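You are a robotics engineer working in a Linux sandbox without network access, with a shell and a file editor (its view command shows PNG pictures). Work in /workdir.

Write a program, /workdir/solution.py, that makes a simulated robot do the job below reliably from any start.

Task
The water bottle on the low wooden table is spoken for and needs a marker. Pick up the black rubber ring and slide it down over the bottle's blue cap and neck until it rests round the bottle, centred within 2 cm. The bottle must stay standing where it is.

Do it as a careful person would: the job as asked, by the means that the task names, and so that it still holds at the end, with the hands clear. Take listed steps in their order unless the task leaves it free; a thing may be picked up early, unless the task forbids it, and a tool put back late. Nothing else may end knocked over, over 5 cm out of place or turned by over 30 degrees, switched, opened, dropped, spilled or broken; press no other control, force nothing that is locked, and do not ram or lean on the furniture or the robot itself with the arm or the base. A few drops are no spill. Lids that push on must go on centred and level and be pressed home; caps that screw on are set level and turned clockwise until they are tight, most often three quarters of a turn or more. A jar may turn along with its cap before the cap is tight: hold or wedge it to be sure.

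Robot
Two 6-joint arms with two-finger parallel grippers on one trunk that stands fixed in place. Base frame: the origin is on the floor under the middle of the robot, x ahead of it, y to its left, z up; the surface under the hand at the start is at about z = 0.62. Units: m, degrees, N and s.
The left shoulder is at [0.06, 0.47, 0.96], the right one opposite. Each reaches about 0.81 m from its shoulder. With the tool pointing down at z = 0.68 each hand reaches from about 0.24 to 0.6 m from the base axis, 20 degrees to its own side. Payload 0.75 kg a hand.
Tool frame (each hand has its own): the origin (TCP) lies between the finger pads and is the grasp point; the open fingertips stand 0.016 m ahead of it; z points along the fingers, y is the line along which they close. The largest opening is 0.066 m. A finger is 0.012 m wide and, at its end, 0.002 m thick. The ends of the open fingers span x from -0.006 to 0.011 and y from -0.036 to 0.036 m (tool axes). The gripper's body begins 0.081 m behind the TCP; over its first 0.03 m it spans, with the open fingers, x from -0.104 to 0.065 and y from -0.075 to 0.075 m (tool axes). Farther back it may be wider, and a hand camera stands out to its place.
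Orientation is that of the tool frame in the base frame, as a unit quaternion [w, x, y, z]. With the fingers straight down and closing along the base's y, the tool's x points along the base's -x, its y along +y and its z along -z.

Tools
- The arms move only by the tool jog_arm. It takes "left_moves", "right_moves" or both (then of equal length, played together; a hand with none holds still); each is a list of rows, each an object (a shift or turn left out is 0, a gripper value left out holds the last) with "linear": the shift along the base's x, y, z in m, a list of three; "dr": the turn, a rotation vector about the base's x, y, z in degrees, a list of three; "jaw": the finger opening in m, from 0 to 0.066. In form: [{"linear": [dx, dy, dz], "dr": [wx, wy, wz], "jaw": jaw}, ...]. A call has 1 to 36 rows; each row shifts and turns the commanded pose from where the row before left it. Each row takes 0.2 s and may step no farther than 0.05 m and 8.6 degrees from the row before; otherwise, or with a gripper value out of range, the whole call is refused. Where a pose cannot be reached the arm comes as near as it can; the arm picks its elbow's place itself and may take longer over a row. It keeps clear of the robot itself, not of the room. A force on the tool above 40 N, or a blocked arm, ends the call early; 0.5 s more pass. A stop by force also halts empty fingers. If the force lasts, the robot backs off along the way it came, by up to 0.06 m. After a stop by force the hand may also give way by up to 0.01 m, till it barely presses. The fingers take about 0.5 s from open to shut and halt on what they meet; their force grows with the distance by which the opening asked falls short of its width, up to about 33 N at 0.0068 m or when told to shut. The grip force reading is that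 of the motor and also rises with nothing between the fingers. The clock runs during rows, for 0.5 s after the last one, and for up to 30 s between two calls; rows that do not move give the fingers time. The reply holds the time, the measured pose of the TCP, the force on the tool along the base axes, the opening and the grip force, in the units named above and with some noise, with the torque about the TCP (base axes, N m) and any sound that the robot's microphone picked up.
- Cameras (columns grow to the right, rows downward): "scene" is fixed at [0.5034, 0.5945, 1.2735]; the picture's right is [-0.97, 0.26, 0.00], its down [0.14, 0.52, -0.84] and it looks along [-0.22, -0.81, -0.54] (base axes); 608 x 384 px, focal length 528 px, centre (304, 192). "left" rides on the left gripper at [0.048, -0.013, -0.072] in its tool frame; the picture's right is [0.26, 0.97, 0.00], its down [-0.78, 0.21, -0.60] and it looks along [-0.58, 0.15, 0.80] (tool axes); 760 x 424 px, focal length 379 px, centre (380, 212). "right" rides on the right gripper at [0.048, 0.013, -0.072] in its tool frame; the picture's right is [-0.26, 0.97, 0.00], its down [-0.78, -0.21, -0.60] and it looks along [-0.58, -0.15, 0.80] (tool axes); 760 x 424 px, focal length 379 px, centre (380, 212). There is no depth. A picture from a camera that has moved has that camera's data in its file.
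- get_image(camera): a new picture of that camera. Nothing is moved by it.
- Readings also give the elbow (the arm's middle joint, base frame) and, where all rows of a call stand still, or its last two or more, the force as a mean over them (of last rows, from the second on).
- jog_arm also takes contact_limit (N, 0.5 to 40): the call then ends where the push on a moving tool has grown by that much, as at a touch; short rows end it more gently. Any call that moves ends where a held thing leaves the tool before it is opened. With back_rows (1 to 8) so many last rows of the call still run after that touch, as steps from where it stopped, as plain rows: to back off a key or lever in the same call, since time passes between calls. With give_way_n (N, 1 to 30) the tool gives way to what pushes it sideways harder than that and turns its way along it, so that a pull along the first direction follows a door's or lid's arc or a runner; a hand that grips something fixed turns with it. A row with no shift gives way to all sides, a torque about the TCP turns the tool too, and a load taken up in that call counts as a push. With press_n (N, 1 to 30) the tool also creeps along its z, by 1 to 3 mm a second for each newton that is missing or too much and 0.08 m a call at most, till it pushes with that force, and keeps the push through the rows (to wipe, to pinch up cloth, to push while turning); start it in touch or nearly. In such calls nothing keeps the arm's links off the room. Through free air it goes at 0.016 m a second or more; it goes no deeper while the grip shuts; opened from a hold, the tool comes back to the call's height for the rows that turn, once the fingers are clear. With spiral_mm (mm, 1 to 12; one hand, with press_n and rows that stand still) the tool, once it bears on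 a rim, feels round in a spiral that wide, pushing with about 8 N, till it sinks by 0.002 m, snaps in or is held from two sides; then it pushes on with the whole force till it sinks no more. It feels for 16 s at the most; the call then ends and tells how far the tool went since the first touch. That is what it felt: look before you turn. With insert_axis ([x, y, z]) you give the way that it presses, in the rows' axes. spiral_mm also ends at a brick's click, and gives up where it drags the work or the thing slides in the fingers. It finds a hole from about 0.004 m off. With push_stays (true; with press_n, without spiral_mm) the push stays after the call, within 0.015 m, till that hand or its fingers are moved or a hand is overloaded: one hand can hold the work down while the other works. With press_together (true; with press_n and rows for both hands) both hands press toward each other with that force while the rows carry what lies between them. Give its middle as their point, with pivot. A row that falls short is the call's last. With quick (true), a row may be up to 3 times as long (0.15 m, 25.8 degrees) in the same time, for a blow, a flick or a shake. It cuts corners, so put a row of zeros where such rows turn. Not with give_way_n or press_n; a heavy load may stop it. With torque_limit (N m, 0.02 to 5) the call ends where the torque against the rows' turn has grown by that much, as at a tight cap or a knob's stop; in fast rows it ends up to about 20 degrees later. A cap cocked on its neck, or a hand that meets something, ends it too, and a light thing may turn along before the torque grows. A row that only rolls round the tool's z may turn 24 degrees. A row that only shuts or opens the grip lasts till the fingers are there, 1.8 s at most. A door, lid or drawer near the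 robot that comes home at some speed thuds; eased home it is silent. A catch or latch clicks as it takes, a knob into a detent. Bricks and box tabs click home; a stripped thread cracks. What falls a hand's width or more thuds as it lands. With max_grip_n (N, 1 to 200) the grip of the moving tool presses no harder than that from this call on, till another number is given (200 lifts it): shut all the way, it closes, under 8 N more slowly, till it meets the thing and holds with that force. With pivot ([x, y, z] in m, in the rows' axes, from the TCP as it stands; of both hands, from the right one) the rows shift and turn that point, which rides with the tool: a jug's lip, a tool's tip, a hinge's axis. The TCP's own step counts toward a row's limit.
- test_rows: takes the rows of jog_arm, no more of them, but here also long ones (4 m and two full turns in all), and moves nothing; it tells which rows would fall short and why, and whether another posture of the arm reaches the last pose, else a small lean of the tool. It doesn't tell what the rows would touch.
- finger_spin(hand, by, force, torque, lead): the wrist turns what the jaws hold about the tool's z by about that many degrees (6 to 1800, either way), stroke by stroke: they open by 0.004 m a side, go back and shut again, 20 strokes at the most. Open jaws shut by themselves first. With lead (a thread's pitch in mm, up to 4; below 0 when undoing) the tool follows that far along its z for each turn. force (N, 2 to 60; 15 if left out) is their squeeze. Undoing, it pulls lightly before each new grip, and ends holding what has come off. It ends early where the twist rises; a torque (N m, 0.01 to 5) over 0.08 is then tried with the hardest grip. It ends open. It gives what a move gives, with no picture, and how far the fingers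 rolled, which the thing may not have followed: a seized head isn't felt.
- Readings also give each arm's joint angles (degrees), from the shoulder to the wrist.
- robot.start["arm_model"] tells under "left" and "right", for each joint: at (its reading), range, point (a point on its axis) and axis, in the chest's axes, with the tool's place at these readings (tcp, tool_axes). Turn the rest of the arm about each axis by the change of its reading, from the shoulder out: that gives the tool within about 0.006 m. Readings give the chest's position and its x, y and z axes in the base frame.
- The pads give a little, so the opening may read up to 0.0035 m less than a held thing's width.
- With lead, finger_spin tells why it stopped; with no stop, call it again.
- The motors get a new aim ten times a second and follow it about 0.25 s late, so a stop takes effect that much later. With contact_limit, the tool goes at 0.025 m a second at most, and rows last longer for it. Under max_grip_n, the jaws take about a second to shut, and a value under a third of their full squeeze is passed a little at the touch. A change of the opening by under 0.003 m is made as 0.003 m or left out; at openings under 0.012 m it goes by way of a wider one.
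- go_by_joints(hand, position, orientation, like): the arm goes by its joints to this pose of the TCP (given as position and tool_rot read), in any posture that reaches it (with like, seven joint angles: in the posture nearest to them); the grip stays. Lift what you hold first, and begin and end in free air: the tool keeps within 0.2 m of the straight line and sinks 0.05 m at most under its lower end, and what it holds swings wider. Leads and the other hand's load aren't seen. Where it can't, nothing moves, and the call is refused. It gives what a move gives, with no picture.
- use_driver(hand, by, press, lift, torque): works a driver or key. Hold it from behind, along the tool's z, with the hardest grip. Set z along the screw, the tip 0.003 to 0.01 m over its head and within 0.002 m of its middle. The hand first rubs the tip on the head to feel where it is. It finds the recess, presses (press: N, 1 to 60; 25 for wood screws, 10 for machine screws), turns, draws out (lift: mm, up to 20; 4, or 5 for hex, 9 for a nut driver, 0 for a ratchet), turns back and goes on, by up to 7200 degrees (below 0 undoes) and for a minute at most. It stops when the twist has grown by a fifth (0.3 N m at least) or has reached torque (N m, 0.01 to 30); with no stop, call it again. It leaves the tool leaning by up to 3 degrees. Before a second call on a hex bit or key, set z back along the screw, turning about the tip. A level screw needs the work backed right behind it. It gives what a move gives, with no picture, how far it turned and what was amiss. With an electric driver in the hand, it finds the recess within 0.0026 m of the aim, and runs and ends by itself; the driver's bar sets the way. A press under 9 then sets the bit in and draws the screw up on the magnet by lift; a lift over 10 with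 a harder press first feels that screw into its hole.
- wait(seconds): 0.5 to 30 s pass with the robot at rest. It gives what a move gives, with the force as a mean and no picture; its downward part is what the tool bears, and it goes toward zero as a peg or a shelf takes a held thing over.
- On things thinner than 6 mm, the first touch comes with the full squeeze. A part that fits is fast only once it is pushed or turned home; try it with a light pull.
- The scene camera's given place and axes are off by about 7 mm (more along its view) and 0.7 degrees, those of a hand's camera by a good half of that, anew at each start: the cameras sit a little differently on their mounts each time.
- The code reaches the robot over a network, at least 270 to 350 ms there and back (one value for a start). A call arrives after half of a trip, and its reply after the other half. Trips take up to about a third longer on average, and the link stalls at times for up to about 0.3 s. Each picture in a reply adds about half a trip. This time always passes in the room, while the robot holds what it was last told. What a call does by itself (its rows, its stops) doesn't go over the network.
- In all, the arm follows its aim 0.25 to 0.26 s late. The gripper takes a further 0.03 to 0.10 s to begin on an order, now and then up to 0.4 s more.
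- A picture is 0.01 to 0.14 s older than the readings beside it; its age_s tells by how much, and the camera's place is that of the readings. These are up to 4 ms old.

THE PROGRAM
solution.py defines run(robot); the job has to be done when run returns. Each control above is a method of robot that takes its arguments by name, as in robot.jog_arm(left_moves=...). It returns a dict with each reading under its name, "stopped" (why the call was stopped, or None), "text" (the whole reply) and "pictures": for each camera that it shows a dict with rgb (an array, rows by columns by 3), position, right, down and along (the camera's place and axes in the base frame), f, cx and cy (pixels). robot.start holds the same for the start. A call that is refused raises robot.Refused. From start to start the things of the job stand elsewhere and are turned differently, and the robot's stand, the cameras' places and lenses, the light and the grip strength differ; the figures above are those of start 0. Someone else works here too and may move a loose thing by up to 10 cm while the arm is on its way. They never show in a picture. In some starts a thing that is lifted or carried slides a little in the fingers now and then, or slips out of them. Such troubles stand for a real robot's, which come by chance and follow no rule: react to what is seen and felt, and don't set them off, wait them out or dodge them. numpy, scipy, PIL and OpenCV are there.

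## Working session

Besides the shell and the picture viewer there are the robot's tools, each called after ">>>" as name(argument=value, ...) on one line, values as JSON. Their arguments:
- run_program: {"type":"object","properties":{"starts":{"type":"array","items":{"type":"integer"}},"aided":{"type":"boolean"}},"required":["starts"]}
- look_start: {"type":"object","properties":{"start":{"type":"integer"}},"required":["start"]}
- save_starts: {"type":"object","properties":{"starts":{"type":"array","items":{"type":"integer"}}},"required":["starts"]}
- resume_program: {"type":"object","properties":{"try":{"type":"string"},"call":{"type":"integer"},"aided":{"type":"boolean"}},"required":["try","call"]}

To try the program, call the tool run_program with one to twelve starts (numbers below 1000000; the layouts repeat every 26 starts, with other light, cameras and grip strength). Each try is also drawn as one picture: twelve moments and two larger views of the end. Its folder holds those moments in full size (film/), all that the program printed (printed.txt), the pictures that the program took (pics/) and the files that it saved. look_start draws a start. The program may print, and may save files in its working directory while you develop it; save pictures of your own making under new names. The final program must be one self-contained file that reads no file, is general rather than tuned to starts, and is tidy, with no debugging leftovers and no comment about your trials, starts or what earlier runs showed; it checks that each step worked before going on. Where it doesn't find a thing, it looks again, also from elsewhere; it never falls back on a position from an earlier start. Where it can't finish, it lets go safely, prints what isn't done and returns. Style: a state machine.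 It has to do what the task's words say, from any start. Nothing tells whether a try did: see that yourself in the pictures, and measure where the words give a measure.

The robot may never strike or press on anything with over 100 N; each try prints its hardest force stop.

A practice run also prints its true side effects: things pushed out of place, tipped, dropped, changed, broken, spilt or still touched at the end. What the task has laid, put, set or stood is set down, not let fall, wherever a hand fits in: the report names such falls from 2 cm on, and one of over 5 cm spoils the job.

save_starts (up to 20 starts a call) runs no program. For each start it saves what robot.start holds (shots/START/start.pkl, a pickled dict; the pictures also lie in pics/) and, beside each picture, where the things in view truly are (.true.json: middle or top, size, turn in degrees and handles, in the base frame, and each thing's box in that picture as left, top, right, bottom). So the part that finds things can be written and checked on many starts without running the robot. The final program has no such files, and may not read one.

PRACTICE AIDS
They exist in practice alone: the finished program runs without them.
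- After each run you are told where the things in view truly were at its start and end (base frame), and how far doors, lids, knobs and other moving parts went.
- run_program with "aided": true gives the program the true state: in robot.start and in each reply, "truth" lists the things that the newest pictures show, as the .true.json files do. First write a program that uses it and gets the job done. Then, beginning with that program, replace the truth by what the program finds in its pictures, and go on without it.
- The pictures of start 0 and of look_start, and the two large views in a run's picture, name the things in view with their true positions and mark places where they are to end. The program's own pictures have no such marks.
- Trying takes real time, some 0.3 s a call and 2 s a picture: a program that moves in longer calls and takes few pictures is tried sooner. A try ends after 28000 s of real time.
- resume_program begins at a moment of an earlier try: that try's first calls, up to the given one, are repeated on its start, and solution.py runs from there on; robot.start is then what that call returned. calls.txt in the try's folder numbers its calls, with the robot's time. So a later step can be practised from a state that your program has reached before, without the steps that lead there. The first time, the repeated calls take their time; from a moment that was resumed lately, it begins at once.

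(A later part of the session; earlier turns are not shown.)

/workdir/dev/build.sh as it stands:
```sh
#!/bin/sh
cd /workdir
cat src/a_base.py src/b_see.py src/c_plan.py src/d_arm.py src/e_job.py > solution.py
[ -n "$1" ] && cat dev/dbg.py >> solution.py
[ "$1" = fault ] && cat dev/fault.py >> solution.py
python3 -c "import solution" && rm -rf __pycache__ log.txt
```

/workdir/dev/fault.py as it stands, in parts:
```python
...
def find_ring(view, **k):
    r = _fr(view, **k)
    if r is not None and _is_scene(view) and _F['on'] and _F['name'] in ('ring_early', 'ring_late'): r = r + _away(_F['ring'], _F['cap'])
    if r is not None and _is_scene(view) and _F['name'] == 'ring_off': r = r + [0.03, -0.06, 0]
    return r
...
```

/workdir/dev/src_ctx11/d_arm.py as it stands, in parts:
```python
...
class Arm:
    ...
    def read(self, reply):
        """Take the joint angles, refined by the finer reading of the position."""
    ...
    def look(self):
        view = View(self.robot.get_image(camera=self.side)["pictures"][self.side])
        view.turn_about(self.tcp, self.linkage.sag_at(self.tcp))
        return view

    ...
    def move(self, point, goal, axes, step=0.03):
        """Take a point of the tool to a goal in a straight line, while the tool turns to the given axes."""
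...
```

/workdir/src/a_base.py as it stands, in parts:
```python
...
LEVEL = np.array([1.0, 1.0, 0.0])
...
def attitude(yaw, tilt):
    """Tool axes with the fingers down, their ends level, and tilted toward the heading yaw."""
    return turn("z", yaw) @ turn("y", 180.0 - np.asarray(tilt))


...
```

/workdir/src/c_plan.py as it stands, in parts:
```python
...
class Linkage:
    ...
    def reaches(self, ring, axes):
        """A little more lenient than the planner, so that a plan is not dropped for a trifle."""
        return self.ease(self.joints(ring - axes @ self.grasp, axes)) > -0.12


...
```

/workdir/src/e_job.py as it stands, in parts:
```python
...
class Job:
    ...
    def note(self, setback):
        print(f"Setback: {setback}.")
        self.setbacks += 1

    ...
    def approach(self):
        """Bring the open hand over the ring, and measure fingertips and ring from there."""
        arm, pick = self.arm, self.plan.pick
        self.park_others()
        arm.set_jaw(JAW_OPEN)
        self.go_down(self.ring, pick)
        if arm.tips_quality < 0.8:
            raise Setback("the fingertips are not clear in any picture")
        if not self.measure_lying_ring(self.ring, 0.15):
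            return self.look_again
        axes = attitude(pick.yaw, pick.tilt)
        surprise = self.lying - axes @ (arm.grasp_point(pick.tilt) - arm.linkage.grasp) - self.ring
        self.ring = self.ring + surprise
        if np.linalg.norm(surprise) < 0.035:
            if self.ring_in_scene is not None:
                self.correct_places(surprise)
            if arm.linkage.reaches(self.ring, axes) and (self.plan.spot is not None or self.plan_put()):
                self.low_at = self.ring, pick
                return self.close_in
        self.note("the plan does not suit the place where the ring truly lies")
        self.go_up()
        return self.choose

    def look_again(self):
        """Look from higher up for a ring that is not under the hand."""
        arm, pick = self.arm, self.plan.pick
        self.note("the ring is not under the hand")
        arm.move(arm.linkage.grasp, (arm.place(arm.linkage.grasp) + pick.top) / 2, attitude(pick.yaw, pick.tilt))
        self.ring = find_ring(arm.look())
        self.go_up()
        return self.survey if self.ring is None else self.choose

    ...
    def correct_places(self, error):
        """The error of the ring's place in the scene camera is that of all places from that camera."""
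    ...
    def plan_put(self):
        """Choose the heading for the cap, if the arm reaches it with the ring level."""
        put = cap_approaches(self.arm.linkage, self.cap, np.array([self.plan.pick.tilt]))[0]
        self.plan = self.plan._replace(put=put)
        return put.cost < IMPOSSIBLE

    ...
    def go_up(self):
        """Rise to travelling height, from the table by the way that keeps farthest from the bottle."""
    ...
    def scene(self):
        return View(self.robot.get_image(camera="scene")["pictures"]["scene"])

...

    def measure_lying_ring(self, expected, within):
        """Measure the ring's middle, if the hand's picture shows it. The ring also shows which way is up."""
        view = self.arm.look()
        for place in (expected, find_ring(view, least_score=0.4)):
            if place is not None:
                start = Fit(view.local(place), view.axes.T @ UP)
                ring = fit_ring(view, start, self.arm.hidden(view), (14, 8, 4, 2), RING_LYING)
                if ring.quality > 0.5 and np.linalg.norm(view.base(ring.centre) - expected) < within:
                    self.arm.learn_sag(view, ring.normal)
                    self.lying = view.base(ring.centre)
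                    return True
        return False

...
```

```bash
cd /workdir && cat src/b_see.py; cat dev/dbg.py dev/fault.py
```

```text
# ------------------------------------------------------------------ finding things in pictures

class View:
    """A picture with its camera. Points called local are in the camera's axes."""

    def __init__(self, picture):
        self.rgb = np.asarray(picture["rgb"], np.float32)
        self.origin = np.array(picture["position"], float)
        self.axes = Rotation.from_matrix(
            np.column_stack([picture["right"], picture["down"], picture["along"]])).as_matrix()
        self.focal = picture["f"]
        self.centre = np.array([picture["cx"], picture["cy"]]) - 0.5

    def turn_about(self, pivot, rotation):
        self.origin = pivot + rotation @ (self.origin - pivot)
        self.axes = rotation @ self.axes

    def local(self, points):
        return (points - self.origin) @ self.axes

    def base(self, local):
        return self.origin + local @ self.axes.T

    def pixels(self, local):
        return local[..., :2] / np.maximum(local[..., 2:], 1e-3) * self.focal + self.centre

    def ray(self, pixel):
        return np.append((pixel - self.centre) / self.focal, 1.0)

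    def on_level(self, pixel, z):
        """Where a pixel's ray meets the height z, or None."""
        way = self.axes @ self.ray(pixel)
        distance = (z - self.origin[2]) / way[2] if way[2] < 0 else -1
        return self.origin + distance * way if distance > 0 else None

    def sample(self, image, pixels):
        """An image's values at a grid of pixels, and which of these lie inside the picture."""
        inside = ((pixels >= 0) & (pixels <= np.array(image.shape[1::-1]) - 1)).all(-1)
        pixels = np.clip(pixels, -10, 1e4).astype(np.float32)
        return cv2.remap(image, pixels[..., 0], pixels[..., 1], cv2.INTER_CUBIC), inside

    def shows(self, pixels, hidden):
        """Which of a list of pixels are not hidden."""
        return self.sample(hidden, pixels[None])[0][0] < 0.5


MAP_STEP = 0.0015
MAP = np.stack(np.meshgrid(np.arange(0.12, 0.78, MAP_STEP), np.arange(-0.6, 0.7, MAP_STEP), RING_Z,
                           indexing="ij"), -1)[:, :, 0]


def table_map(view):
    """The picture as seen straight down on the table, and which parts of that the camera sees."""
    return view.sample(view.rgb, view.pixels(view.local(MAP)))


def find_ring(view, least_score=1.05):
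    """The place on the table of a black circle of the ring's size, lighter inside and out, or None."""
    top, seen = table_map(view)
    light = np.where(seen, np.log(np.clip(top[..., 0], 0, 255) + 12), np.nan).astype(np.float32)
    darkest = cv2.erode(np.where(seen, light, 9), np.ones((3, 3), np.uint8))

    def shifted(image, radius, angle):
        offset = np.round(radius / MAP_STEP * np.array([np.cos(angle), np.sin(angle)])).astype(int)
        return np.roll(image, -offset, (0, 1))

    total, count = np.zeros(seen.shape), np.zeros(seen.shape)
    for angle in np.linspace(0, 2 * np.pi, 20, endpoint=False):
        around = np.minimum(shifted(light, 0.0235, angle), shifted(light, 0.006, angle))
        contrast = np.clip(around - shifted(darkest, RING_RADIUS, angle), -0.3, 1.2)
        total += np.nan_to_num(contrast)
        count += np.isfinite(contrast)
    score = ndimage.uniform_filter(total / np.maximum(count, 11), 3)
    best = np.unravel_index(score.argmax(), score.shape)
    return MAP[best].copy() if score[best] > least_score else None


def is_blue(colours):
    red, green, blue = np.moveaxis(colours, -1, 0)
    return (blue - red > np.minimum(0.25 * (blue + red) + 5, 60)) & (blue > 0.9 * green)


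def shows_cap(view, place, hidden):
    """Whether the picture has the cap's colour around a place on its top, as far as that is not hidden."""
    steps = np.linspace(-0.009, 0.009, 13)
    pixels = view.pixels(view.local(place + grid(steps, steps, [0])[None]))
    colours, inside = view.sample(view.rgb, pixels)
    seen = inside & view.shows(pixels[0], hidden)
    return (is_blue(colours) & seen).sum() >= 0.4 * seen.sum()


def find_cap(view):
    """The place of the cap: a blue spot of its size at its height, with a pale neck below. Or None."""
    labels, _ = ndimage.label(ndimage.binary_opening(is_blue(cv2.GaussianBlur(view.rgb, (0, 0), 0.8))))
    found = []
    for number, box in enumerate(ndimage.find_objects(labels), 1):
        rows, columns = np.nonzero(labels[box] == number)
        pixel = np.array([columns.mean() + box[1].start, rows.mean() + box[0].start])
        place = view.on_level(pixel, CAP_Z - 0.002)
        if place is None or not (0.15 < place[0] < 0.8 and abs(place[1]) < 0.7):
            continue
        radius = CAP_TOP_RADIUS * view.focal / view.local(place)[2]
        size = len(rows) / (np.pi * radius ** 2 * unit(view.origin - place)[2])
        body = place - np.linspace(0.03, 0.09, 7)[None, :, None] * UP
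        colours, inside = view.sample(view.rgb, view.pixels(view.local(body)))
        pale = (colours[..., 2] > 0.8 * colours[..., 0]) & (colours.min(-1) > 70)
        if 0.45 < size < 2.2:
            found.append((abs(np.log(size)) + 1.5 * (inside & ~pale).mean(), place))
    misfit, place = min(found, key=lambda option: option[0], default=(np.inf, None))
    return np.array([place[0], place[1], CAP_Z]) if misfit < 1.4 else None


def find_free_spots(view, ring):
    """Spots between the two arms that the picture shows to be bare table for 6 cm around."""
    top, seen = table_map(view)
    from_ring = np.linalg.norm(MAP - ring, axis=-1)
    beside_ring = seen & (from_ring > 0.035) & (from_ring < 0.06)
    if not beside_ring.any():
        return []
    tone = np.log(np.clip(cv2.blur(top, (3, 3)), 0, 255) + 10)
    tone -= np.median(tone[beside_ring], 0)
    wood = seen & (np.abs(tone.mean(-1)) < 0.45) & (np.abs(tone[..., 0] - tone[..., 1]) < 0.11)
    wood &= np.abs(tone[..., 0] - tone[..., 2]) < 0.3
    free = ndimage.distance_transform_edt(wood | (from_ring < 0.035)) * MAP_STEP > 0.06
    free &= (np.abs(MAP[..., 1]) < 0.3) & (MAP[..., 0] > 0.25) & (MAP[..., 0] < 0.52) & (from_ring > 0.04)
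    return list(MAP[::14, ::14][free[::14, ::14]])


# ------------------------------------------------------------------ measuring ring, cap and fingertips

# A fitted thing, in the camera's axes. Quality is the share of its outline that the picture bears out.
Fit = namedtuple("Fit", "centre normal shape quality", defaults=((), 0.0))

# How firmly a fit keeps to its start, in pixels per unit: the normal's tilts about x and y, the shape's
# numbers, the centre's height along the normal, its depth in the picture, and the common bias of all edges.
Stiffness = namedtuple("Stiffness", "tilts shape height depth bias", defaults=(1e4, 0, 0, 1))
RING_LYING = Stiffness(tilts=20)
RING_HELD = Stiffness(tilts=20, depth=2000)
RING_LOOSE = Stiffness(tilts=2)
CAP_FAR = Stiffness(tilts=30, shape=1, height=400, bias=30)
CAP_NEAR = Stiffness(tilts=1000, shape=1, height=400, bias=30)
CAP_COVERED = Stiffness(tilts=1e5, shape=100, height=1e4, bias=30)
FINGERS = Stiffness(tilts=60, shape=1e6, bias=30)

RING_SECTION = np.array([(a * r, b * h) for a in (-1, 1) for b in (-1, 1) for r, h in
                         ((RING_HALF, RING_HALF - RING_CHAMFER), (RING_HALF - RING_CHAMFER, RING_HALF))])
RING_SPOKES = np.linspace(0, 2 * np.pi, 80, endpoint=False)
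FINGER_EDGES = np.array([[(0.0099, 0.0127, -0.025), (0.005, 0.0016, 0)], [(0.005, 0, 0), (-0.005, 0, 0)],
                         [(-0.005, 0, 0), (-0.0138, 0.0023, -0.025)]])  # from the middle of a finger's end
RIGHT = np.array([1.0, 0.0, 0.0])  # in the picture
EDGE_STEP, EDGE_SIDE = 0.25, 8  # pixels between samples across an edge; samples to either side of it


def outward_normals(tangents, points):
    normals = unit(tangents[:, ::-1] * [1, -1])
    return normals * np.sign(((points - points.mean(0)) * normals).sum())


def ring_outline(view, centre, axes):
    """Pixels of the ring's outer and inner edge, and their normals, which point away from the rubber."""
    spokes = np.column_stack([np.cos(RING_SPOKES), np.sin(RING_SPOKES)]) @ axes[:, :2].T
    middle = view.pixels(centre + RING_RADIUS * spokes)
    normals = outward_normals(np.roll(middle, -1, 0) - np.roll(middle, 1, 0), middle)
    corners = view.pixels(centre + spokes[:, None] * (RING_RADIUS + RING_SECTION[:, :1])
                          + RING_SECTION[:, 1:] * axes[:, 2])
    reach, each = (corners * normals[:, None]).sum(2), np.arange(len(spokes))
    return np.r_[corners[each, reach.argmax(1)], corners[each, reach.argmin(1)]], np.r_[normals, -normals]


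def cap_outline(view, centre, axes, phase):
    """Pixels of the cap's upper rim, then of its lower rim, with their outward normals."""
    angles = phase + np.arange(CAP_SIDES + 1) * 2 * np.pi / CAP_SIDES
    spokes = np.column_stack([np.cos(angles), np.sin(angles)]) @ axes[:, :2].T
    side, share = np.repeat(np.arange(CAP_SIDES), 6), np.tile(np.linspace(0.12, 0.88, 6), CAP_SIDES)[:, None]
    points, normals = [], []
    for radius, depth in ((CAP_TOP_RADIUS, 0), (CAP_SKIRT_RADIUS, CAP_HEIGHT)):
        corners = view.pixels(centre - depth * axes[:, 2] + radius * spokes)
        tangents = corners[side + 1] - corners[side]
        points.append(corners[side] + share * tangents)
        normals.append(outward_normals(tangents, points[-1]))
    return np.concatenate(points), np.concatenate(normals)


def finger_outline(view, centre, axes, opening):
    """Pixels of the edges of both fingers near their ends, with their outward normals."""
    points, normals = [], []
    for side in (-1, 1):
        for start, end in view.pixels(centre + ((FINGER_EDGES + [0, opening / 2, 0]) * [1, side, 1]) @ axes.T):
            points.append(np.linspace(start, end, 16)[2:-2])
            normals.append(np.tile(side * unit((end - start)[::-1] * [-1, 1]), (12, 1)))
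    return np.concatenate(points), np.concatenate(normals)


def best_centre(view, image, centre, points, normals, shifts):
    """Of an outline's shifted centres, the one at which the image rises most from inside to outside."""
    centres = centre + shifts
    scales = (centre[2] / centres[:, 2])[:, None, None]
    moved = view.pixels(centres)[:, None] + scales * (points - view.pixels(centre))
    (outer, seen), (inner, _) = (view.sample(image, moved + k * normals) for k in (3, -3))
    return centres[np.nansum(np.clip(outer - inner, -0.2, 0.5) * seen, 1).argmax()]


def nearest_edges(view, image, points, normals, reach, strength):
    """The strongest edge along each normal: its pixel, its strength, and the values before and behind it."""
    steps = np.arange(-reach - EDGE_SIDE * EDGE_STEP, reach + EDGE_SIDE * EDGE_STEP + 0.01, EDGE_STEP)
    values, inside = view.sample(image, points[:, None] + steps[:, None] * normals[:, None])
    score = strength(np.gradient(values, EDGE_STEP, axis=1))
    each, at = np.arange(len(points)), score[:, EDGE_SIDE:-EDGE_SIDE].argmax(1) + EDGE_SIDE
    before, peak, after = (score[each, at + k] for k in (-2, 0, 2))
    finer = np.clip((before - after) / np.minimum(before - 2 * peak + after, -1e-6), -2, 2) * EDGE_STEP
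    edges = points + (steps[at] + finer)[:, None] * normals
    return edges, peak * inside.all(1), values[each, at - EDGE_SIDE], values[each, at + EDGE_SIDE]


def fit_outline(outline, edges_of, start, reaches, stiffness, y_axis=RIGHT):
    """Fit a centre, a normal and a shape to edges, searching ever closer to the outline."""
    axes = frame(start.normal, y_axis)

    def pose(x):
        return x[:3], axes @ Rotation.from_rotvec([x[3], x[4], 0]).as_matrix(), *x[6:]

    def misfit(x):
        gaps = (((outline(*pose(x))[0] - edges) * normals).sum(1) + x[5])[usable]
        return np.r_[gaps / np.sqrt(1 + np.abs(gaps) / max(0.4, reach / 8)),
                     stiffness.height * (x[:3] - start.centre) @ start.normal,
                     stiffness.depth * (x[2] - start.centre[2]), x[3:5] * stiffness.tilts,
                     stiffness.bias * x[5], (x[6:] - start.shape) * stiffness.shape]

    x = np.r_[start.centre, 0, 0, 0, start.shape]
    scales = [0.001] * 3 + [0.02, 0.02, 0.5] + [0.02] * len(start.shape)
    for reach in reaches:
        points, normals = outline(*pose(x))
        edges, usable = edges_of(points, normals, reach)
        if usable.sum() < 12:
            return start._replace(quality=0.0)
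        x = least_squares(misfit, x, x_scale=scales, max_nfev=15).x
    borne_out = (np.abs(misfit(x)[:usable.sum()]) < 0.55).sum() / len(usable)
    return Fit(x[:3], pose(x)[1][:, 2], x[6:], borne_out)


def hidden_pixels(view, tips, axes, opening, ring):
    """The pixels that the fingers and the ring, if given, cover, and a few more. All is in the camera's axes."""
    hidden = np.zeros(view.rgb.shape[:2], np.uint8)
    if ring is not None:
        rubber = ring_outline(view, ring.centre, frame(ring.normal, RIGHT))[0]
        cv2.fillPoly(hidden, [np.round(edge).astype(np.int32) for edge in np.split(rubber, 2)], 1)
    corners = np.concatenate([FINGER_EDGES[0], FINGER_EDGES[2]])
    corners[[0, 3]] += corners[[0, 3]] - corners[[1, 2]]
    for side in (-1, 1):
        finger = view.pixels(tips + ((corners + [0, opening / 2, 0]) * [1, side, 1]) @ axes.T)
        cv2.fillPoly(hidden, [np.round(finger).astype(np.int32)], 1)
    return cv2.dilate(hidden, np.ones((7, 7), np.uint8)).astype(np.float32)


def fit_ring(view, start, hidden, reaches, stiffness):
    """Measure the ring where it is not hidden. Only that part of it counts for the quality."""
    image = cv2.GaussianBlur(view.rgb.max(2), (0, 0), 0.6)

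    def edges_of(points, normals, reach):
        edges, peak, rubber, beyond = nearest_edges(view, image, points, normals, reach, lambda slope: slope)
        return edges, (peak > 8) & (rubber < 110) & (beyond > 1.3 * rubber + 25) & view.shows(edges, hidden)

    ring = fit_outline(partial(ring_outline, view), edges_of, start, reaches, stiffness)
    shown = view.shows(ring_outline(view, ring.centre, frame(ring.normal, RIGHT))[0], hidden).mean()
    return ring._replace(quality=ring.quality / max(shown, 0.5))


def fit_cap(view, start, hidden, stiffness):
    """Measure the cap where it is not hidden. Its shape is the turn of its corners."""
    image = cv2.GaussianBlur(view.rgb, (0, 0), 0.6)
    upper = np.arange(12 * CAP_SIDES) < 6 * CAP_SIDES

    def strength(slope):
        right_way = np.where(upper[:, None], slope[..., 2] < slope[..., 0], slope.sum(2) > 0)
        return np.linalg.norm(slope, axis=2) * right_way

    def edges_of(points, normals, reach):
        edges, peak, within, beyond = nearest_edges(view, image, points, normals, reach, strength)
        skirt_shows = ((points - np.roll(points, len(points) // 2, 0)) * normals).sum(1) > 1.5
        usable = np.where(upper, within[:, 2] > within[:, 0] + 12, skirt_shows & (beyond[:, 0] > 80))
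        return edges, usable & (peak > 6) & view.shows(edges, hidden)

    return fit_outline(partial(cap_outline, view), edges_of, start, (6, 4, 2), stiffness)


def locate_cap(view, expected, within, hidden, stiffness):
    """Search for the cap around the place where it is expected, and measure it."""
    red, _, blue = np.moveaxis(cv2.GaussianBlur(view.rgb, (0, 0), 1.5), -1, 0)
    not_blue = np.where(hidden > 0.5, np.nan, -np.clip((blue - red) / (blue + red + 40), 0, 1))
    centre, normal, steps = view.local(expected), view.axes.T @ UP, np.linspace(-within, within, 55)
    points, normals = (part[:6 * CAP_SIDES] for part in cap_outline(view, centre, frame(normal, RIGHT), 0))
    centre = best_centre(view, not_blue, centre, points, normals, grid(steps, steps, [0]) @ view.axes)
    fits = [fit_cap(view, Fit(centre, normal, [phase]), hidden, stiffness)
            for phase in np.arange(3) * 2 * np.pi / (3 * CAP_SIDES)]
    return max(fits, key=lambda fit: fit.quality)


def locate_seated_ring(view, seat, hidden):
    """Measure the ring on the cap, where it lies level or hangs over the rim to some side. Or None."""
    headings = turn("z", np.arange(0, 360, 45)) @ [1.0, 0.0, 0.0]
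    poses = [(seat, UP)] + [(seat + out * heading - down * UP, unit(UP + slope * heading)) for heading in headings
                            for out, down, slope in ((0.004, 0.002, 0.5), (0.010, 0.007, 1.5))]
    fits = [fit_ring(view, Fit(view.local(centre), view.axes.T @ normal), hidden, (14, 8, 4, 2), RING_LOOSE)
            for centre, normal in poses]
    fits = [fit for fit in fits if fit.quality > 0.35 and np.linalg.norm(view.base(fit.centre) - seat) < 0.02]
    return max(fits, key=lambda fit: fit.quality - 0.003 * angle_between(view.axes @ fit.normal, UP), default=None)


def locate_fingertips(view, expected, axes, opening):
    """Search for the middle of the open fingertips' ends, and measure it."""
    image = cv2.GaussianBlur(view.rgb.max(2), (0, 0), 0.6)
    centre, axes, steps = view.local(expected), view.axes.T @ axes, np.linspace(-0.019, 0.019, 29)
    centre = best_centre(view, np.log(image + 10), centre, *finger_outline(view, centre, axes, opening),
                         grid(steps, steps, steps))

    def edges_of(points, normals, reach):
        edges, peak = nearest_edges(view, image, points, normals, reach, lambda slope: slope)[:2]
        return edges, peak > 6

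    return fit_outline(partial(finger_outline, view), edges_of, Fit(centre, axes[:, 2], [opening]),
                       (8, 5, 3, 2), FINGERS, axes[:, 1])


# ---- development wrapper
np.set_printoptions(precision=2, suppress=True, linewidth=220)
_log = open('log.txt', 'w'); _print = print
def print(*a, **k):
    _print(*a, file=_log, flush=True)
    t = ' '.join(map(str, a))
    if not t.startswith((' ', '==', 'end', 'The ring rests', 'The ring has not')) or 'RELEASE' in t or 'SEATED' in t: _print(t[:170] if 'plan' not in t[:8] else t[:0] + '   plan ' + _short(a[-1]))
def _short(p): return 'None' if p is None else f'{p.side} c{p.cost:.1f} yaw {p.pick.yaw:.0f} tilt {p.pick.tilt} spot {p.spot}'
class _Spy:
    def __init__(s, r): s._r = r; s.last = dict(r.start); s.n = 0
    def __getattr__(s, k):
        a = getattr(s._r, k)
        if k in ('jog_arm', 'get_image', 'wait'):
            def f(**kw):
                r = a(**kw); s.n += 1; s.last.update(r); return r
            return f
        return a
def _tr():
    o = ''
    for t in SPY.last.get('truth', []):
        if 'ring' in t['name']: o += f" ring{t['centre']} t{t['tilt']}"
        if 'bottle' in t['name']: o += f" bot{t['centre'][:2]} t{t['tilt']}"
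    return o
def _wrap(cls, name, after=None, before=None):
    f = getattr(cls, name) if cls else globals()[name]
    def g(*a, **k):
        if before: before(*a, **k)
        r = f(*a, **k)
        if after: after(r, *a, **k)
        return r
    g.__name__ = name
    setattr(cls, name, g) if cls else globals().__setitem__(name, g)
for _n in 'get_ready survey search choose approach close_in grip lift set_down carry lower release verify withdraw recover give_up choose_spot centre check orient look_again'.split():
    if hasattr(Job, _n): _wrap(Job, _n, before=lambda *a, _n=_n, **k: print(f'== {_n} #{SPY.n} t={SPY.last["clock"]}', _tr()))
def _fol(r, s, path, *a):
    q = path[-1]; e = s.linkage.pose(s.q)[0] - s.linkage.pose(q)[0]
    print(f'   mv #{SPY.n} {s.side[0]} n{len(path)} to', s.place(TIP) * 1000, 'err', e * 1000, 'dq', s.q - q, 'load', s.aim - s.q - s.way * s.BANDS, 'F', SPY.last[s.side + '_ft_force'], f'e{s.linkage.ease(s.q):.2f} op {s.opening*1000:.1f}')
_wrap(Arm, 'follow', _fol)
def _fit(tag):
    def f(r, view, *a, **k):
      if not _inside[0]: print(f'   {tag} #{SPY.n}', r.centre * 1000, 'base', view.base(r.centre) * 1000, 'n', np.degrees(view.axes @ r.normal)[:2], f'q {r.quality:.2f}', _tr())
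    return f
_wrap(None, 'fit_ring', _fit('ring')); _wrap(None, 'locate_fingertips', _fit('tips'))
_lc, _fc, _inside = locate_cap, fit_cap, [False]
def locate_cap(view, *a, **k):
    _inside[0] = True; r = _lc(view, *a, **k); _inside[0] = False; _fit('CAP')(r, view); return r
def fit_cap(view, *a, **k):
    r = _fc(view, *a, **k)
    if not _inside[0]: _fit('cap')(r, view)
    return r
_wrap(None, 'make_plan', lambda r, L, ring, cap, *a, **k: print('   plan', ring * 1000, cap * 1000, r))
_wrap(Arm, 'learn_sag', lambda r, s, *a: print('      sag', Rotation.from_matrix(s.linkage.sag).as_rotvec(degrees=True)))
_wrap(Arm, 'learn_heading', lambda r, s, *a: print('   HEADING', np.array(a).ravel() * 1000, Rotation.from_matrix(s.linkage.sag).as_rotvec(degrees=True)))
_wrap(Arm, 'set_jaw', lambda r, s, *o: print('   jaw', o, s.opening, SPY.last[s.side + '_grasp_force'], _tr()))
def _sr(r, view, seat, *a): print('   SEATED None', _tr()) if r is None else print('   SEATED', f'skew {angle_between(view.axes @ r.normal, UP):.0f}', (view.base(r.centre) - seat) @ attitude(JOB.plan.put.yaw, 0) * 1000, f'q {r.quality:.2f}', _tr())
_ls = locate_seated_ring
def locate_seated_ring(*a):
    _inside[0] = True; r = _ls(*a); _inside[0] = False; _sr(r, *a); return r
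def _st(s, point, goal, *a, **k): print('   step', (goal - s.place(point)) * 1000)
_wrap(Arm, 'step', before=_st)
_wrap(Job, 'approach', lambda r, s: print('   offset', s.offset * 1000))
_wrap(Job, 'release', before=lambda s: print('   RELEASE miss', (s.arm.place(s.held_at) - s.seat) * 1000, 'checks', s.checks, f'protr {1000 * (s.arm.place(s.held_at)[2] - s.arm.tips_height):.1f} op {s.arm.opening}', '#', SPY.n))
import pickle
_wrap(Job, 'verify', before=lambda s: print('   JOLT', (s.arm.place(s.held_at) - _rel[0]) @ attitude(s.plan.put.yaw, 0) * 1000, 'miss', (_rel[0] - s.seat) @ attitude(s.plan.put.yaw, 0) * 1000))
_rel = [0]
_wrap(Job, 'release', before=lambda s: _rel.__setitem__(0, s.arm.place(s.held_at)))
def _save(s):
    d = {k: v for k, v in vars(s).items() if k not in ('robot', 'arms', 'arm', 'lookouts')}
    d['plan'] = [tuple(x) if isinstance(x, tuple) else x for x in s.plan]; d['held'] = tuple(s.held)
    d['_arm'] = {k: v for k, v in vars(s.arm).items() if k not in ('robot', 'linkage')}; d['_link'] = vars(s.arm.linkage)
    pickle.dump(d, open(f'state_{SPY.n}.pkl', 'wb'))
_wrap(Job, 'release', before=lambda s: s.held is not None and _save(s))
def restore(robot, blob):
    global SPY, JOB
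    SPY = _Spy(robot); d = pickle.loads(blob); JOB = j = Job.__new__(Job)
    j.arm = a = Arm.__new__(Arm); vars(a).update(d.pop('_arm')); a.linkage = Linkage.__new__(Linkage); vars(a.linkage).update(d.pop('_link'))
    vars(j).update(d); j.robot = a.robot = SPY; j.arms = {a.side: a}; j.held = Fit(*j.held)
    j.plan = Plan(*[Approach(*x) if isinstance(x, tuple) else x for x in j.plan]); SPY.last.setdefault('clock', 0)
    return j
def run(robot):
    global SPY, JOB
    SPY = _Spy(robot)
    JOB = Job(SPY); JOB.run()
    print('end', SPY.n, SPY.last['clock'], _tr())

# ---- fault injection, aided practice only
_RINGS = {0: [0.362, 0.0], 1: [0.355, -0.058], 2: [0.339, 0.007], 3: [0.256, -0.238], 4: [0.312, 0.096], 5: [0.381, -0.137], 6: [0.474, 0.153], 7: [0.418, 0.02], 8: [0.347, -0.076], 9: [0.35, 0.002], 10: [0.446, -0.115], 11: [0.346, 0.005], 12: [0.4, 0.089], 13: [0.466, -0.159], 14: [0.307, -0.035], 15: [0.495, -0.051], 16: [0.408, -0.172], 17: [0.402, -0.145], 18: [0.384, 0.006], 19: [0.439, -0.006], 20: [0.288, 0.015], 21: [0.387, -0.031], 22: [0.38, 0.047], 23: [0.365, 0.075], 24: [0.36, -0.075], 25: [0.569, -0.138]}
_FAULT = {11: 'ring_early', 12: 'ring_late', 13: 'ring_closein', 14: 'cap_carry', 18: 'cap_lower', 19: 'cap_seat', 23: 'drop_lift', 2: 'drop_carry',
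          6: 'ring_off', 7: 'drop_lower', 4: 'cap_early', 9: 'drop_carry'}
_F = {'name': None, 'on': True, 'n': 0}
_fr, _fcap = find_ring, find_cap
def _is_scene(v): return v.rgb.shape[1] == 608
def _away(p, q):
    d = unit((p - q) * LEVEL); return 0.08 * unit(d + np.array([d[1], -d[0], 0]))
def find_ring(view, **k):
    r = _fr(view, **k)
    if r is not None and _is_scene(view) and _F['on'] and _F['name'] in ('ring_early', 'ring_late'): r = r + _away(_F['ring'], _F['cap'])
    if r is not None and _is_scene(view) and _F['name'] == 'ring_off': r = r + [0.03, -0.06, 0]
    return r
def find_cap(view):
    r = _fcap(view)
    if r is not None and _is_scene(view) and _F['on'] and _F['name'] in ('cap_carry', 'cap_early'): r = r + np.array([-0.04, 0.075, 0])
    return r
def _fire(*names):
    if _F['on'] and _F['name'] in names:
        _F['on'] = False; print('FAULT', _F['name']); return True
def _drop(s, w=0.016):
    SPY.jog_arm(**{s.arm.side + '_moves': [{'jaw': w}] + [Arm.STILL] * 3 + [{'jaw': 0.0}] + [Arm.STILL] * 3})
_wrap(Job, 'go_down', before=lambda s, *a: _fire('ring_early', 'cap_early'), after=lambda r, s, *a: _fire('ring_late'))
def _mlr(r, s, e, within):
    if within < 0.1 and _fire('ring_closein'): s.lying = s.lying + _away(_F['ring'], _F['cap']) / 2
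_wrap(Job, 'measure_lying_ring', _mlr)
def _pp(r, s):
    if s.held is not None: _fire('cap_carry')
_wrap(Job, 'plan_put', _pp)
def _low(s):
    if _fire('cap_lower'): s.seat = s.seat + [-0.03, 0.06, 0]; s.cap = s.cap + [-0.03, 0.06, 0]
_wrap(Job, 'lower', before=_low)
def _cen(s):
    if _fire('cap_seat'): s.seat = s.seat + [-0.02, 0.03, 0]
_wrap(Job, 'centre', before=_cen)
def _mv(r, a, *x, **k):
    if JOB.held is None: return
    z = a.place(TIP)[2]
    if 0.66 < z < 0.72 and _fire('drop_lift'): _drop(JOB)
    if z > 0.88 and _fire('drop_carry'): _drop(JOB)
    if 0.66 < z < 0.72 and _fire('slide'): _drop(JOB, 0.0315)
    if JOB.seat is not None and _fire('drop_lower'): _drop(JOB)
_wrap(Arm, 'move', _mv)
_run = run
def run(robot):
    T = {('ring' if 'ring' in t['name'] else t['name']): np.array(t['centre']) for t in robot.start['truth']}
    _F['ring'], _F['cap'] = T['ring'], T['water bottle']
    _F['name'] = _FAULT.get(min(_RINGS, key=lambda k: np.linalg.norm(T['ring'][:2] - _RINGS[k])))
    print('fault:', _F['name'])
    _run(robot)
```

```bash
cd /workdir && python3 - <<'EOF'
p='src/e_job.py'
s=open(p).read()
old=s[s.index("        if np.linalg.norm(surprise) < 0.035:\n            if self.ring_in_scene"):s.index("        self.note(\"the plan does not suit")]
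new='''        slight = np.linalg.norm(surprise) < 0.035
        if self.ring_in_scene is not None and (slight or (np.linalg.norm(surprise) < 0.06 and self.ring_has_stayed())):
            self.correct_places(surprise)
        if slight and arm.linkage.reaches(self.ring, axes) and (self.plan.spot is not None or self.plan_put()):
            self.low_at = self.ring, pick
            return self.close_in
'''
s=s.replace(old,new)
old=s[s.index('        """Look from higher up for a ring'):s.index("        self.go_up()\n        return self.survey if self.ring is None")]
new='''        """Look from higher up for a ring that is not under the hand, or is behind a finger."""
        arm, pick = self.arm, self.plan.pick
        self.note("the ring is not under the hand")
        axes = attitude(pick.yaw, pick.tilt)
        for place in ((arm.place(arm.linkage.grasp) + pick.top) / 2, pick.top, pick.top - 0.06 * axes[:, 0] * LEVEL):
            arm.move(arm.linkage.grasp, place, axes)
            self.ring = find_ring(arm.look())
            if self.ring is not None:
                break
'''
s=s.replace(old,new)
s=s.replace('''    def measure_lying_ring(self, expected, within):
''','''    def ring_has_stayed(self):
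        """Whether the scene camera shows the ring where it last saw it."""
        ring = find_ring(self.scene())
        return ring is not None and np.linalg.norm(ring - self.ring_in_scene) < 0.005

    def measure_lying_ring(self, expected, within):
''')
open(p,'w').write(s)
EOF
awk 'length>120' src/*.py; sh dev/build.sh fault && echo ok; W=220 sh dev/lg.sh 135_start2086 "==|Setback|plan" 60
```

```text
ok
```

>>> run_program(starts=[2086,2099,3010], aided=true)

```text
start 2086: the program ran to its end; ended at 106 s after 42 calls; force stops 0; side effects: none; picture: runs/136_start2086/film.png
truly, at the start (base frame, m): rubber sealing ring middle [0.474, 0.153, 0.623], turned 143.0 degrees; water bottle middle [0.397, 0.176, 0.733], turned 6.0 degrees; copper washer middle [0.46, -0.129, 0.622], turned 90.0 degrees
truly, at the end (base frame, m): rubber sealing ring middle [0.474, 0.153, 0.623], turned 143.0 degrees; water bottle middle [0.397, 0.176, 0.733], turned 6.0 degrees; napkin middle [0.399, 0.85, 0.622], its own corners [[0.529, 0.789, 0.621], [0.527, 0.795, 0.622], [0.521, 0.791, 0.623], [0.519, 0.787, 0.624]], 26% lying open
fault: ring_off
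Setback: the ring is not under the hand.
No arm can take the ring to the cap without touching the bottle.
Not done: the ring is not on the bottle.

start 2099: the program ran to its end; ended at 199 s after 126 calls; force stops 0; side effects: none; picture: runs/136_start2099/film.png
truly, at the start (base frame, m): rubber sealing ring middle [0.439, -0.006, 0.623], turned 52.0 degrees; water bottle middle [0.343, 0.124, 0.733], turned -100.0 degrees
truly, at the end (base frame, m): rubber sealing ring middle [0.343, 0.124, 0.849], turned 50.0 degrees; water bottle middle [0.343, 0.124, 0.733], turned -100.0 degrees; napkin middle [0.349, 1.0, 0.622], its own corners [[0.479, 0.939, 0.621], [0.477, 0.945, 0.622], [0.471, 0.941, 0.623], [0.469, 0.937, 0.624]], 26% lying open
fault: cap_seat
Setback: the plan does not suit the place where the ring truly lies.
Setback: the bottle is not where it was.
FAULT cap_seat
Setback: the cap is not under the ring.
   RELEASE miss [-0.12  0.02  1.97] checks 3 protr 1.9 op 0.006 # 117
   SEATED skew 1 [-0.02 -0.02 -0.55] q 0.68  ring[0.343, 0.124, 0.849] t1 bot[0.343, 0.124] t0

start 3010: the program ran to its end; ended at 192 s after 109 calls; force stops 0; side effects: none; picture: runs/136_start3010/film.png
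truly, at the start (base frame, m): rubber sealing ring middle [0.288, 0.015, 0.623], turned -98.0 degrees; water bottle middle [0.499, 0.095, 0.733], turned 108.0 degrees
truly, at the end (base frame, m): rubber sealing ring middle [0.501, 0.094, 0.848], turned 1.0 degrees; water bottle middle [0.499, 0.095, 0.733], turned 108.0 degrees
fault: None
Setback: the plan does not suit the place where the ring truly lies.
   RELEASE miss [ 0.35 -0.38  4.07] checks 4 protr 1.8 op 0.0065 # 102
   SEATED skew 14 [-1.8  -0.42  0.37] q 0.75  ring[0.501, 0.094, 0.848] t15 bot[0.499, 0.095] t0
```

```bash
cd /workdir && cut -c1-260 runs/136_start2086/log.txt | head -90; echo ------; grep -E "==|Setback|plan|offset|CAP" runs/136_start2099/log.txt | cut -c1-260 | head -60
```

```text
fault: ring_off
   tips #0 [ -4.   -14.81  99.79] base [318.68 354.48 988.03] n [-0.28 -0.17] q 1.00  ring[0.474, 0.153, 0.623] t0 bot[0.397, 0.176] t0
   tips #0 [ -1.25 -15.04  98.14] base [348.35  18.56 935.42] n [-0.78 -1.01] q 0.99  ring[0.474, 0.153, 0.623] t0 bot[0.397, 0.176] t0
== get_ready #0 t=0.0  ring[0.474, 0.153, 0.623] t0 bot[0.397, 0.176] t0
   mv #1 r n3 to [333.92  -8.7  884.69] err [-1.32 -2.17 -7.44] dq [ 0.04 -0.75  2.91 -0.12 -1.8  -0.1 ] load [-0.04  0.75 -2.91  0.12  1.8   0.1 ] F [14.9, 27.1, 3.9] e-0.06 op 65.9
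== survey #1 t=2.9  ring[0.474, 0.153, 0.623] t0 bot[0.397, 0.176] t0
== choose #2 t=2.9  ring[0.474, 0.153, 0.623] t0 bot[0.397, 0.176] t0
   plan [514.5  94.5 622.5] [408.48 177.88 845.  ] Plan(cost=np.float64(0.15082187940138958), side='left', pick=Approach(cost=np.float64(15.868500031641423), yaw=np.float64(-189.56162303375467), tilt=np.float64(-25.0), top=array([0.5, 0.1, 0.9])), spot=None, p
== approach #2 t=2.9  ring[0.474, 0.153, 0.623] t0 bot[0.397, 0.176] t0
   mv #3 r n33 to [ 332.4 -843.   979.5] err [ 1.92 -2.82  9.55] dq [-0.44 -0.59 -0.9   1.   -0.03 -0.2 ] load [ 0.4   1.34 -2.01 -1.01  1.83  0.34] F [-11.5, 17.0, -7.3] e1.70 op 65.9
   jaw (0.05,) 0.0517 0.1  ring[0.474, 0.153, 0.623] t0 bot[0.397, 0.176] t0
   mv #6 l n46 to [497.22  84.28 887.39] err [ -2.72   2.04 -12.25] dq [ 0.02  1.72 -1.27 -0.74  2.24  0.12] load [-0.03 -1.72  1.27  0.7  -2.21 -0.32] F [-14.7, 15.6, -0.1] e1.44 op 51.7
   mv #8 l n6 to [498.99  82.61 801.25] err [-1.41  0.93 -1.19] dq [ 0.03 -0.26  0.75 -0.04 -0.63  0.54] load [-0.07 -1.46  0.52  0.73 -1.57 -0.86] F [4.0, -4.8, 4.3] e1.80 op 51.7
   mv #10 l n7 to [498.09  80.22 683.08] err [-2.22 -1.46 -0.06] dq [-0.09 -0.08  0.02 -1.08  0.03  0.85] load [ 0.02 -1.38  0.5   1.81 -1.61 -1.71] F [-10.9, 12.4, 9.3] e1.68 op 51.7
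   ring #12 [-19.75 -43.96 154.46] base [514.5  94.5 622.5] n [ 0. -0.] q 0.00  ring[0.474, 0.153, 0.623] t0 bot[0.397, 0.176] t0
   offset [0. 0. 0.]
== look_again #12 t=32.1  ring[0.474, 0.153, 0.623] t0 bot[0.397, 0.176] t0
Setback: the ring is not under the hand.
   mv #13 l n7 to [500.17  80.05 786.63] err [ 0.93 -1.09 -4.84] dq [-0.11  1.02 -1.    0.24  0.56 -0.4 ] load [ 0.13 -2.4   1.5   1.58 -2.17 -1.32] F [-1.8, 1.8, -8.4] e1.74 op 51.7
   mv #15 l n7 to [502.38  86.17 901.89] err [1.88 4.23 1.86] dq [ 0.25 -0.32  0.26  0.57  0.24 -0.58] load [-0.14 -2.08  1.24  1.01 -2.41 -0.74] F [6.4, -7.2, -5.8] e1.51 op 51.7
== choose #16 t=39.4  ring[0.474, 0.153, 0.623] t0 bot[0.397, 0.176] t0
   plan [466.5 147.  622.5] [408.48 177.88 845.  ] None
== search #16 t=39.4  ring[0.474, 0.153, 0.623] t0 bot[0.397, 0.176] t0
   jaw (0.066,) 0.0655 0.0  ring[0.474, 0.153, 0.623] t0 bot[0.397, 0.176] t0
   mv #18 l n34 to [ 272.75   26.46 1052.34] err [ 2.34 -2.98  2.31] dq [-0.11 -1.03  1.43  0.5  -2.8  -0.2 ] load [ 0.   -1.01 -0.16  0.52  0.47 -0.29] F [6.5, -13.4, 2.0] e1.25 op 65.5
== choose #19 t=50.4  ring[0.474, 0.153, 0.623] t0 bot[0.397, 0.176] t0
   plan [466.5 147.  622.5] [408.48 177.88 845.  ] None
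== search #19 t=50.4  ring[0.474, 0.153, 0.623] t0 bot[0.397, 0.176] t0
   jaw (0.066,) 0.0655 0.1  ring[0.474, 0.153, 0.623] t0 bot[0.397, 0.176] t0
   mv #21 l n11 to [ 271.83  191.38 1054.17] err [1.81 1.46 4.22] dq [ 0.32 -0.19 -0.61  0.09  0.47 -0.2 ] load [-0.32 -0.82  0.45  0.29 -0.01 -0.15] F [10.8, -15.3, 4.8] e0.67 op 65.5
== choose #22 t=56.6  ring[0.474, 0.153, 0.623] t0 bot[0.397, 0.176] t0
   plan [466.5 147.  622.5] [408.48 177.88 845.  ] None
== search #22 t=56.6  ring[0.474, 0.153, 0.623] t0 bot[0.397, 0.176] t0
   jaw (0.066,) 0.0655 0.2  ring[0.474, 0.153, 0.623] t0 bot[0.397, 0.176] t0
   mv #24 l n9 to [ 308.39  269.33 1050.89] err [-1.66 -0.64  0.9 ] dq [-0.29 -0.29  0.14  0.03 -0.04 -0.2 ] load [-0.03 -0.54  0.3   0.4   0.03 -0.1 ] F [11.8, -10.9, 7.3] e2.55 op 65.5
== choose #25 t=62.4  ring[0.474, 0.153, 0.623] t0 bot[0.397, 0.176] t0
   plan [466.5 147.  622.5] [408.48 177.88 845.  ] None
== search #25 t=62.4  ring[0.474, 0.153, 0.623] t0 bot[0.397, 0.176] t0
   jaw (0.066,) 0.0655 0.1  ring[0.474, 0.153, 0.623] t0 bot[0.397, 0.176] t0
   mv #27 l n10 to [ 266.91  431.26 1051.62] err [-3.25  1.28  1.68] dq [ 0.07 -1.05  0.49  0.11 -0.05 -0.1 ] load [-0.11  0.5  -0.2   0.14  0.08 -0.16] F [12.7, -3.6, 5.0] e1.94 op 65.5
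== choose #28 t=68.4  ring[0.474, 0.153, 0.623] t0 bot[0.397, 0.176] t0
   plan [466.5 147.  622.5] [408.48 177.88 845.  ] None
== search #28 t=68.4  ring[0.474, 0.153, 0.623] t0 bot[0.397, 0.176] t0
   mv #29 l n17 to [330.91 839.22 958.87] err [  1.12  -0.43 -11.2 ] dq [-0.06  1.4  -0.01 -0.19  0.07  0.3 ] load [-0.05 -0.9  -0.19  0.42 -0.11 -0.18] F [-11.6, -16.3, -5.7] e1.74 op 65.5
   jaw (0.066,) 0.0659 0.0  ring[0.474, 0.153, 0.623] t0 bot[0.397, 0.176] t0
   mv #31 r n32 to [ 271.38  -26.97 1049.36] err [ 1.48  3.16 -0.63] dq [-0.05  1.31 -1.95  0.12  1.23  0.  ] load [ 0.45 -0.01  0.01 -1.06  0.57  0.5 ] F [-6.1, -15.4, -7.0] e1.09 op 65.9
== choose #32 t=83.3  ring[0.474, 0.153, 0.623] t0 bot[0.397, 0.176] t0
   plan [466.5 147.  622.5] [408.48 177.88 845.  ] None
== search #32 t=83.3  ring[0.474, 0.153, 0.623] t0 bot[0.397, 0.176] t0
   jaw (0.066,) 0.0659 0.0  ring[0.474, 0.153, 0.623] t0 bot[0.397, 0.176] t0
   mv #34 r n10 to [ 271.34 -188.55 1058.19] err [0.99 1.03 8.48] dq [ 0.07 -1.07 -0.58 -0.19 -0.52  0.6 ] load [ 0.38  1.06  0.58 -0.87  1.1  -0.1 ] F [11.3, 16.8, 4.2] e0.77 op 65.9
== choose #35 t=89.3  ring[0.474, 0.153, 0.623] t0 bot[0.397, 0.176] t0
   plan [466.5 147.  622.5] [408.48 177.88 845.  ] None
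== search #35 t=89.3  ring[0.474, 0.153, 0.623] t0 bot[0.397, 0.176] t0
   jaw (0.066,) 0.0659 0.0  ring[0.474, 0.153, 0.623] t0 bot[0.397, 0.176] t0
   mv #37 r n8 to [ 308.38 -271.42 1052.23] err [-1.7  -1.47  2.25] dq [-0.01 -0.63  0.25 -0.01  0.06 -0.2 ] load [ 0.38  1.7   0.32 -0.86  1.02  0.3 ] F [10.9, 9.6, 7.0] e2.55 op 65.9
== choose #38 t=94.8  ring[0.474, 0.153, 0.623] t0 bot[0.397, 0.176] t0
   plan [466.5 147.  622.5] [408.48 177.88 845.  ] None
== search #38 t=94.8  ring[0.474, 0.153, 0.623] t0 bot[0.397, 0.176] t0
   jaw (0.066,) 0.0659 0.2  ring[0.474, 0.153, 0.623] t0 bot[0.397, 0.176] t0
   mv #40 r n10 to [ 270.74 -429.78 1056.58] err [0.29 0.07 6.74] dq [-0.15 -1.06 -0.58  0.17 -0.1   0.2 ] load [ 0.53  2.75  0.9  -0.89  1.11  0.25] F [11.4, 2.7, 3.4] e1.99 op 65.9
== choose #41 t=100.8  ring[0.474, 0.153, 0.623] t0 bot[0.397, 0.176] t0
   plan [466.5 147.  622.5] [408.48 177.88 845.  ] None
No arm can take the ring to the cap without touching the bottle.
== give_up #41 t=100.8  ring[0.474, 0.153, 0.623] t0 bot[0.397, 0.176] t0
Not done: the ring is not on the bottle.
   mv #42 r n17 to [ 326.76 -828.79  945.66] err [ -2.67  10.44 -24.52] dq [ 0.43  1.18  2.97  0.18 -0.67 -0.6 ] load [ 0.1   1.57 -2.07 -1.14  1.68  0.56] F [-11.4, 16.1, -5.6] e1.88 op 65.9
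end 42 106.2  ring[0.474, 0.153, 0.623] t0 bot[0.397, 0.176] t0
------
== get_ready #0 t=0.0  ring[0.439, -0.006, 0.623] t0 bot[0.343, 0.124] t0
== survey #0 t=0.0  ring[0.439, -0.006, 0.623] t0 bot[0.343, 0.124] t0
== choose #1 t=0.0  ring[0.439, -0.006, 0.623] t0 bot[0.343, 0.124] t0
   plan [424.5 -34.5 622.5] [329.67  87.33 845.  ] Plan(cost=np.float64(3.1447339642199905), side='right', pick=Approach(cost=np.float64(0.4980002685032276), yaw=np.float64(50.05750008359398), tilt=np.float64(17.5), top=array([ 0.4 , -0.06,  0.9 ])), spot=None
== approach #1 t=0.0  ring[0.439, -0.006, 0.623] t0 bot[0.343, 0.124] t0
Setback: the plan does not suit the place where the ring truly lies.
   offset [0. 0. 0.]
== choose #13 t=27.4  ring[0.439, -0.006, 0.623] t0 bot[0.343, 0.124] t0
   plan [443.79  -4.06 623.2 ] [329.67  87.33 845.  ] Plan(cost=np.float64(3.515625), side='right', pick=Approach(cost=np.float64(1.9604417140382226), yaw=np.float64(50.5085141846447), tilt=np.float64(22.5), top=array([ 0.42, -0.03,  0.9 ])), spot=None, put=Ap
== approach #13 t=27.4  ring[0.439, -0.006, 0.623] t0 bot[0.343, 0.124] t0
   offset [-0.71 -0.04  1.28]
== close_in #21 t=37.8  ring[0.439, -0.006, 0.623] t0 bot[0.343, 0.124] t0
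== grip #30 t=51.1  ring[0.439, -0.006, 0.623] t0 bot[0.343, 0.124] t0
== lift #32 t=55.5  ring[0.439, -0.006, 0.623] t0 bot[0.343, 0.124] t0
== carry #36 t=63.1  ring[0.423, -0.039, 0.897] t2 bot[0.343, 0.124] t0
   CAP #39 [ 32.18 -40.94 180.99] base [341.08 124.77 844.36] n [-0.13 -0.23] q 0.40  ring[0.322, 0.058, 0.904] t1 bot[0.343, 0.124] t0
Setback: the bottle is not where it was.
== recover #39 t=67.2  ring[0.322, 0.058, 0.904] t1 bot[0.343, 0.124] t0
== lift #40 t=67.2  ring[0.322, 0.058, 0.904] t1 bot[0.343, 0.124] t0
== carry #41 t=67.2  ring[0.322, 0.058, 0.904] t1 bot[0.343, 0.124] t0
   CAP #44 [ 17.84 -55.46 145.01] base [338.4  124.75 843.8 ] n [0.26 0.03] q 0.52  ring[0.327, 0.1, 0.899] t1 bot[0.343, 0.124] t0
== orient #44 t=72.1  ring[0.327, 0.1, 0.899] t1 bot[0.343, 0.124] t0
   CAP #46 [ 32.42 -48.44 119.5 ] base [338.78 125.06 844.93] n [0.4  0.49] q 0.43  ring[0.35, 0.1, 0.879] t0 bot[0.343, 0.124] t0
   CAP #48 [ -4.39 -42.26 125.07] base [338.51 124.78 844.97] n [ 0.3  -0.93] q 0.56  ring[0.321, 0.125, 0.881] t1 bot[0.343, 0.124] t0
== lower #48 t=78.2  ring[0.321, 0.125, 0.881] t1 bot[0.343, 0.124] t0
   CAP #52 [ 14.45 -38.15 113.45] base [338.45 124.04 845.06] n [-0.39  0.71] q 0.55  ring[0.339, 0.115, 0.869] t1 bot[0.343, 0.124] t0
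   CAP #55 [ 12.74 -37.71 104.96] base [338.25 124.71 845.03] n [0. 0.] q 0.58  ring[0.343, 0.121, 0.865] t0 bot[0.343, 0.124] t0
== centre #55 t=88.6  ring[0.343, 0.121, 0.865] t0 bot[0.343, 0.124] t0
== check #72 t=111.8  ring[0.323, 0.154, 0.851] t2 bot[0.343, 0.124] t0
Setback: the cap is not under the ring.
== recover #74 t=113.0  ring[0.323, 0.154, 0.851] t2 bot[0.343, 0.124] t0
== lift #75 t=113.0  ring[0.323, 0.154, 0.851] t2 bot[0.343, 0.124] t0
== carry #77 t=116.8  ring[0.32, 0.144, 0.877] t1 bot[0.343, 0.124] t0
   CAP #80 [ 15.89 -54.62 144.25] base [337.91 125.31 844.44] n [ 0.06 -0.42] q 0.53  ring[0.327, 0.102, 0.899] t2 bot[0.343, 0.124] t0
== orient #80 t=119.7  ring[0.327, 0.102, 0.899] t2 bot[0.343, 0.124] t0
   CAP #83 [ 33.77 -47.85 118.62] base [337.84 124.31 844.74] n [-0.27  0.61] q 0.47  ring[0.35, 0.099, 0.878] t1 bot[0.343, 0.124] t0
   CAP #85 [ -5.33 -40.87 126.28] base [337.82 125.32 844.61] n [ 0.08 -0.36] q 0.49  ring[0.319, 0.125, 0.88] t1 bot[0.343, 0.124] t0
== lower #85 t=127.8  ring[0.319, 0.125, 0.88] t1 bot[0.343, 0.124] t0
   CAP #87 [ 12.07 -39.32 112.76] base [338.02 124.84 844.89] n [0.53 0.32] q 0.55  ring[0.338, 0.118, 0.87] t0 bot[0.343, 0.124] t0
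   CAP #89 [ 13.   -36.53 105.62] base [338.15 124.82 844.98] n [-0. -0.] q 0.57  ring[0.342, 0.12, 0.864] t0 bot[0.343, 0.124] t0
== centre #89 t=133.4  ring[0.342, 0.12, 0.864] t0 bot[0.343, 0.124] t0
== check #101 t=152.2  ring[0.343, 0.125, 0.851] t1 bot[0.343, 0.124] t0
== centre #103 t=153.7  ring[0.343, 0.124, 0.85] t1 bot[0.343, 0.124] t0
== check #115 t=173.0  ring[0.343, 0.124, 0.851] t1 bot[0.343, 0.124] t0
== release #117 t=174.2  ring[0.343, 0.124, 0.851] t1 bot[0.343, 0.124] t0
== verify #118 t=178.0  ring[0.343, 0.124, 0.849] t1 bot[0.343, 0.124] t0
== withdraw #122 t=183.4  ring[0.343, 0.124, 0.849] t1 bot[0.343, 0.124] t0
```

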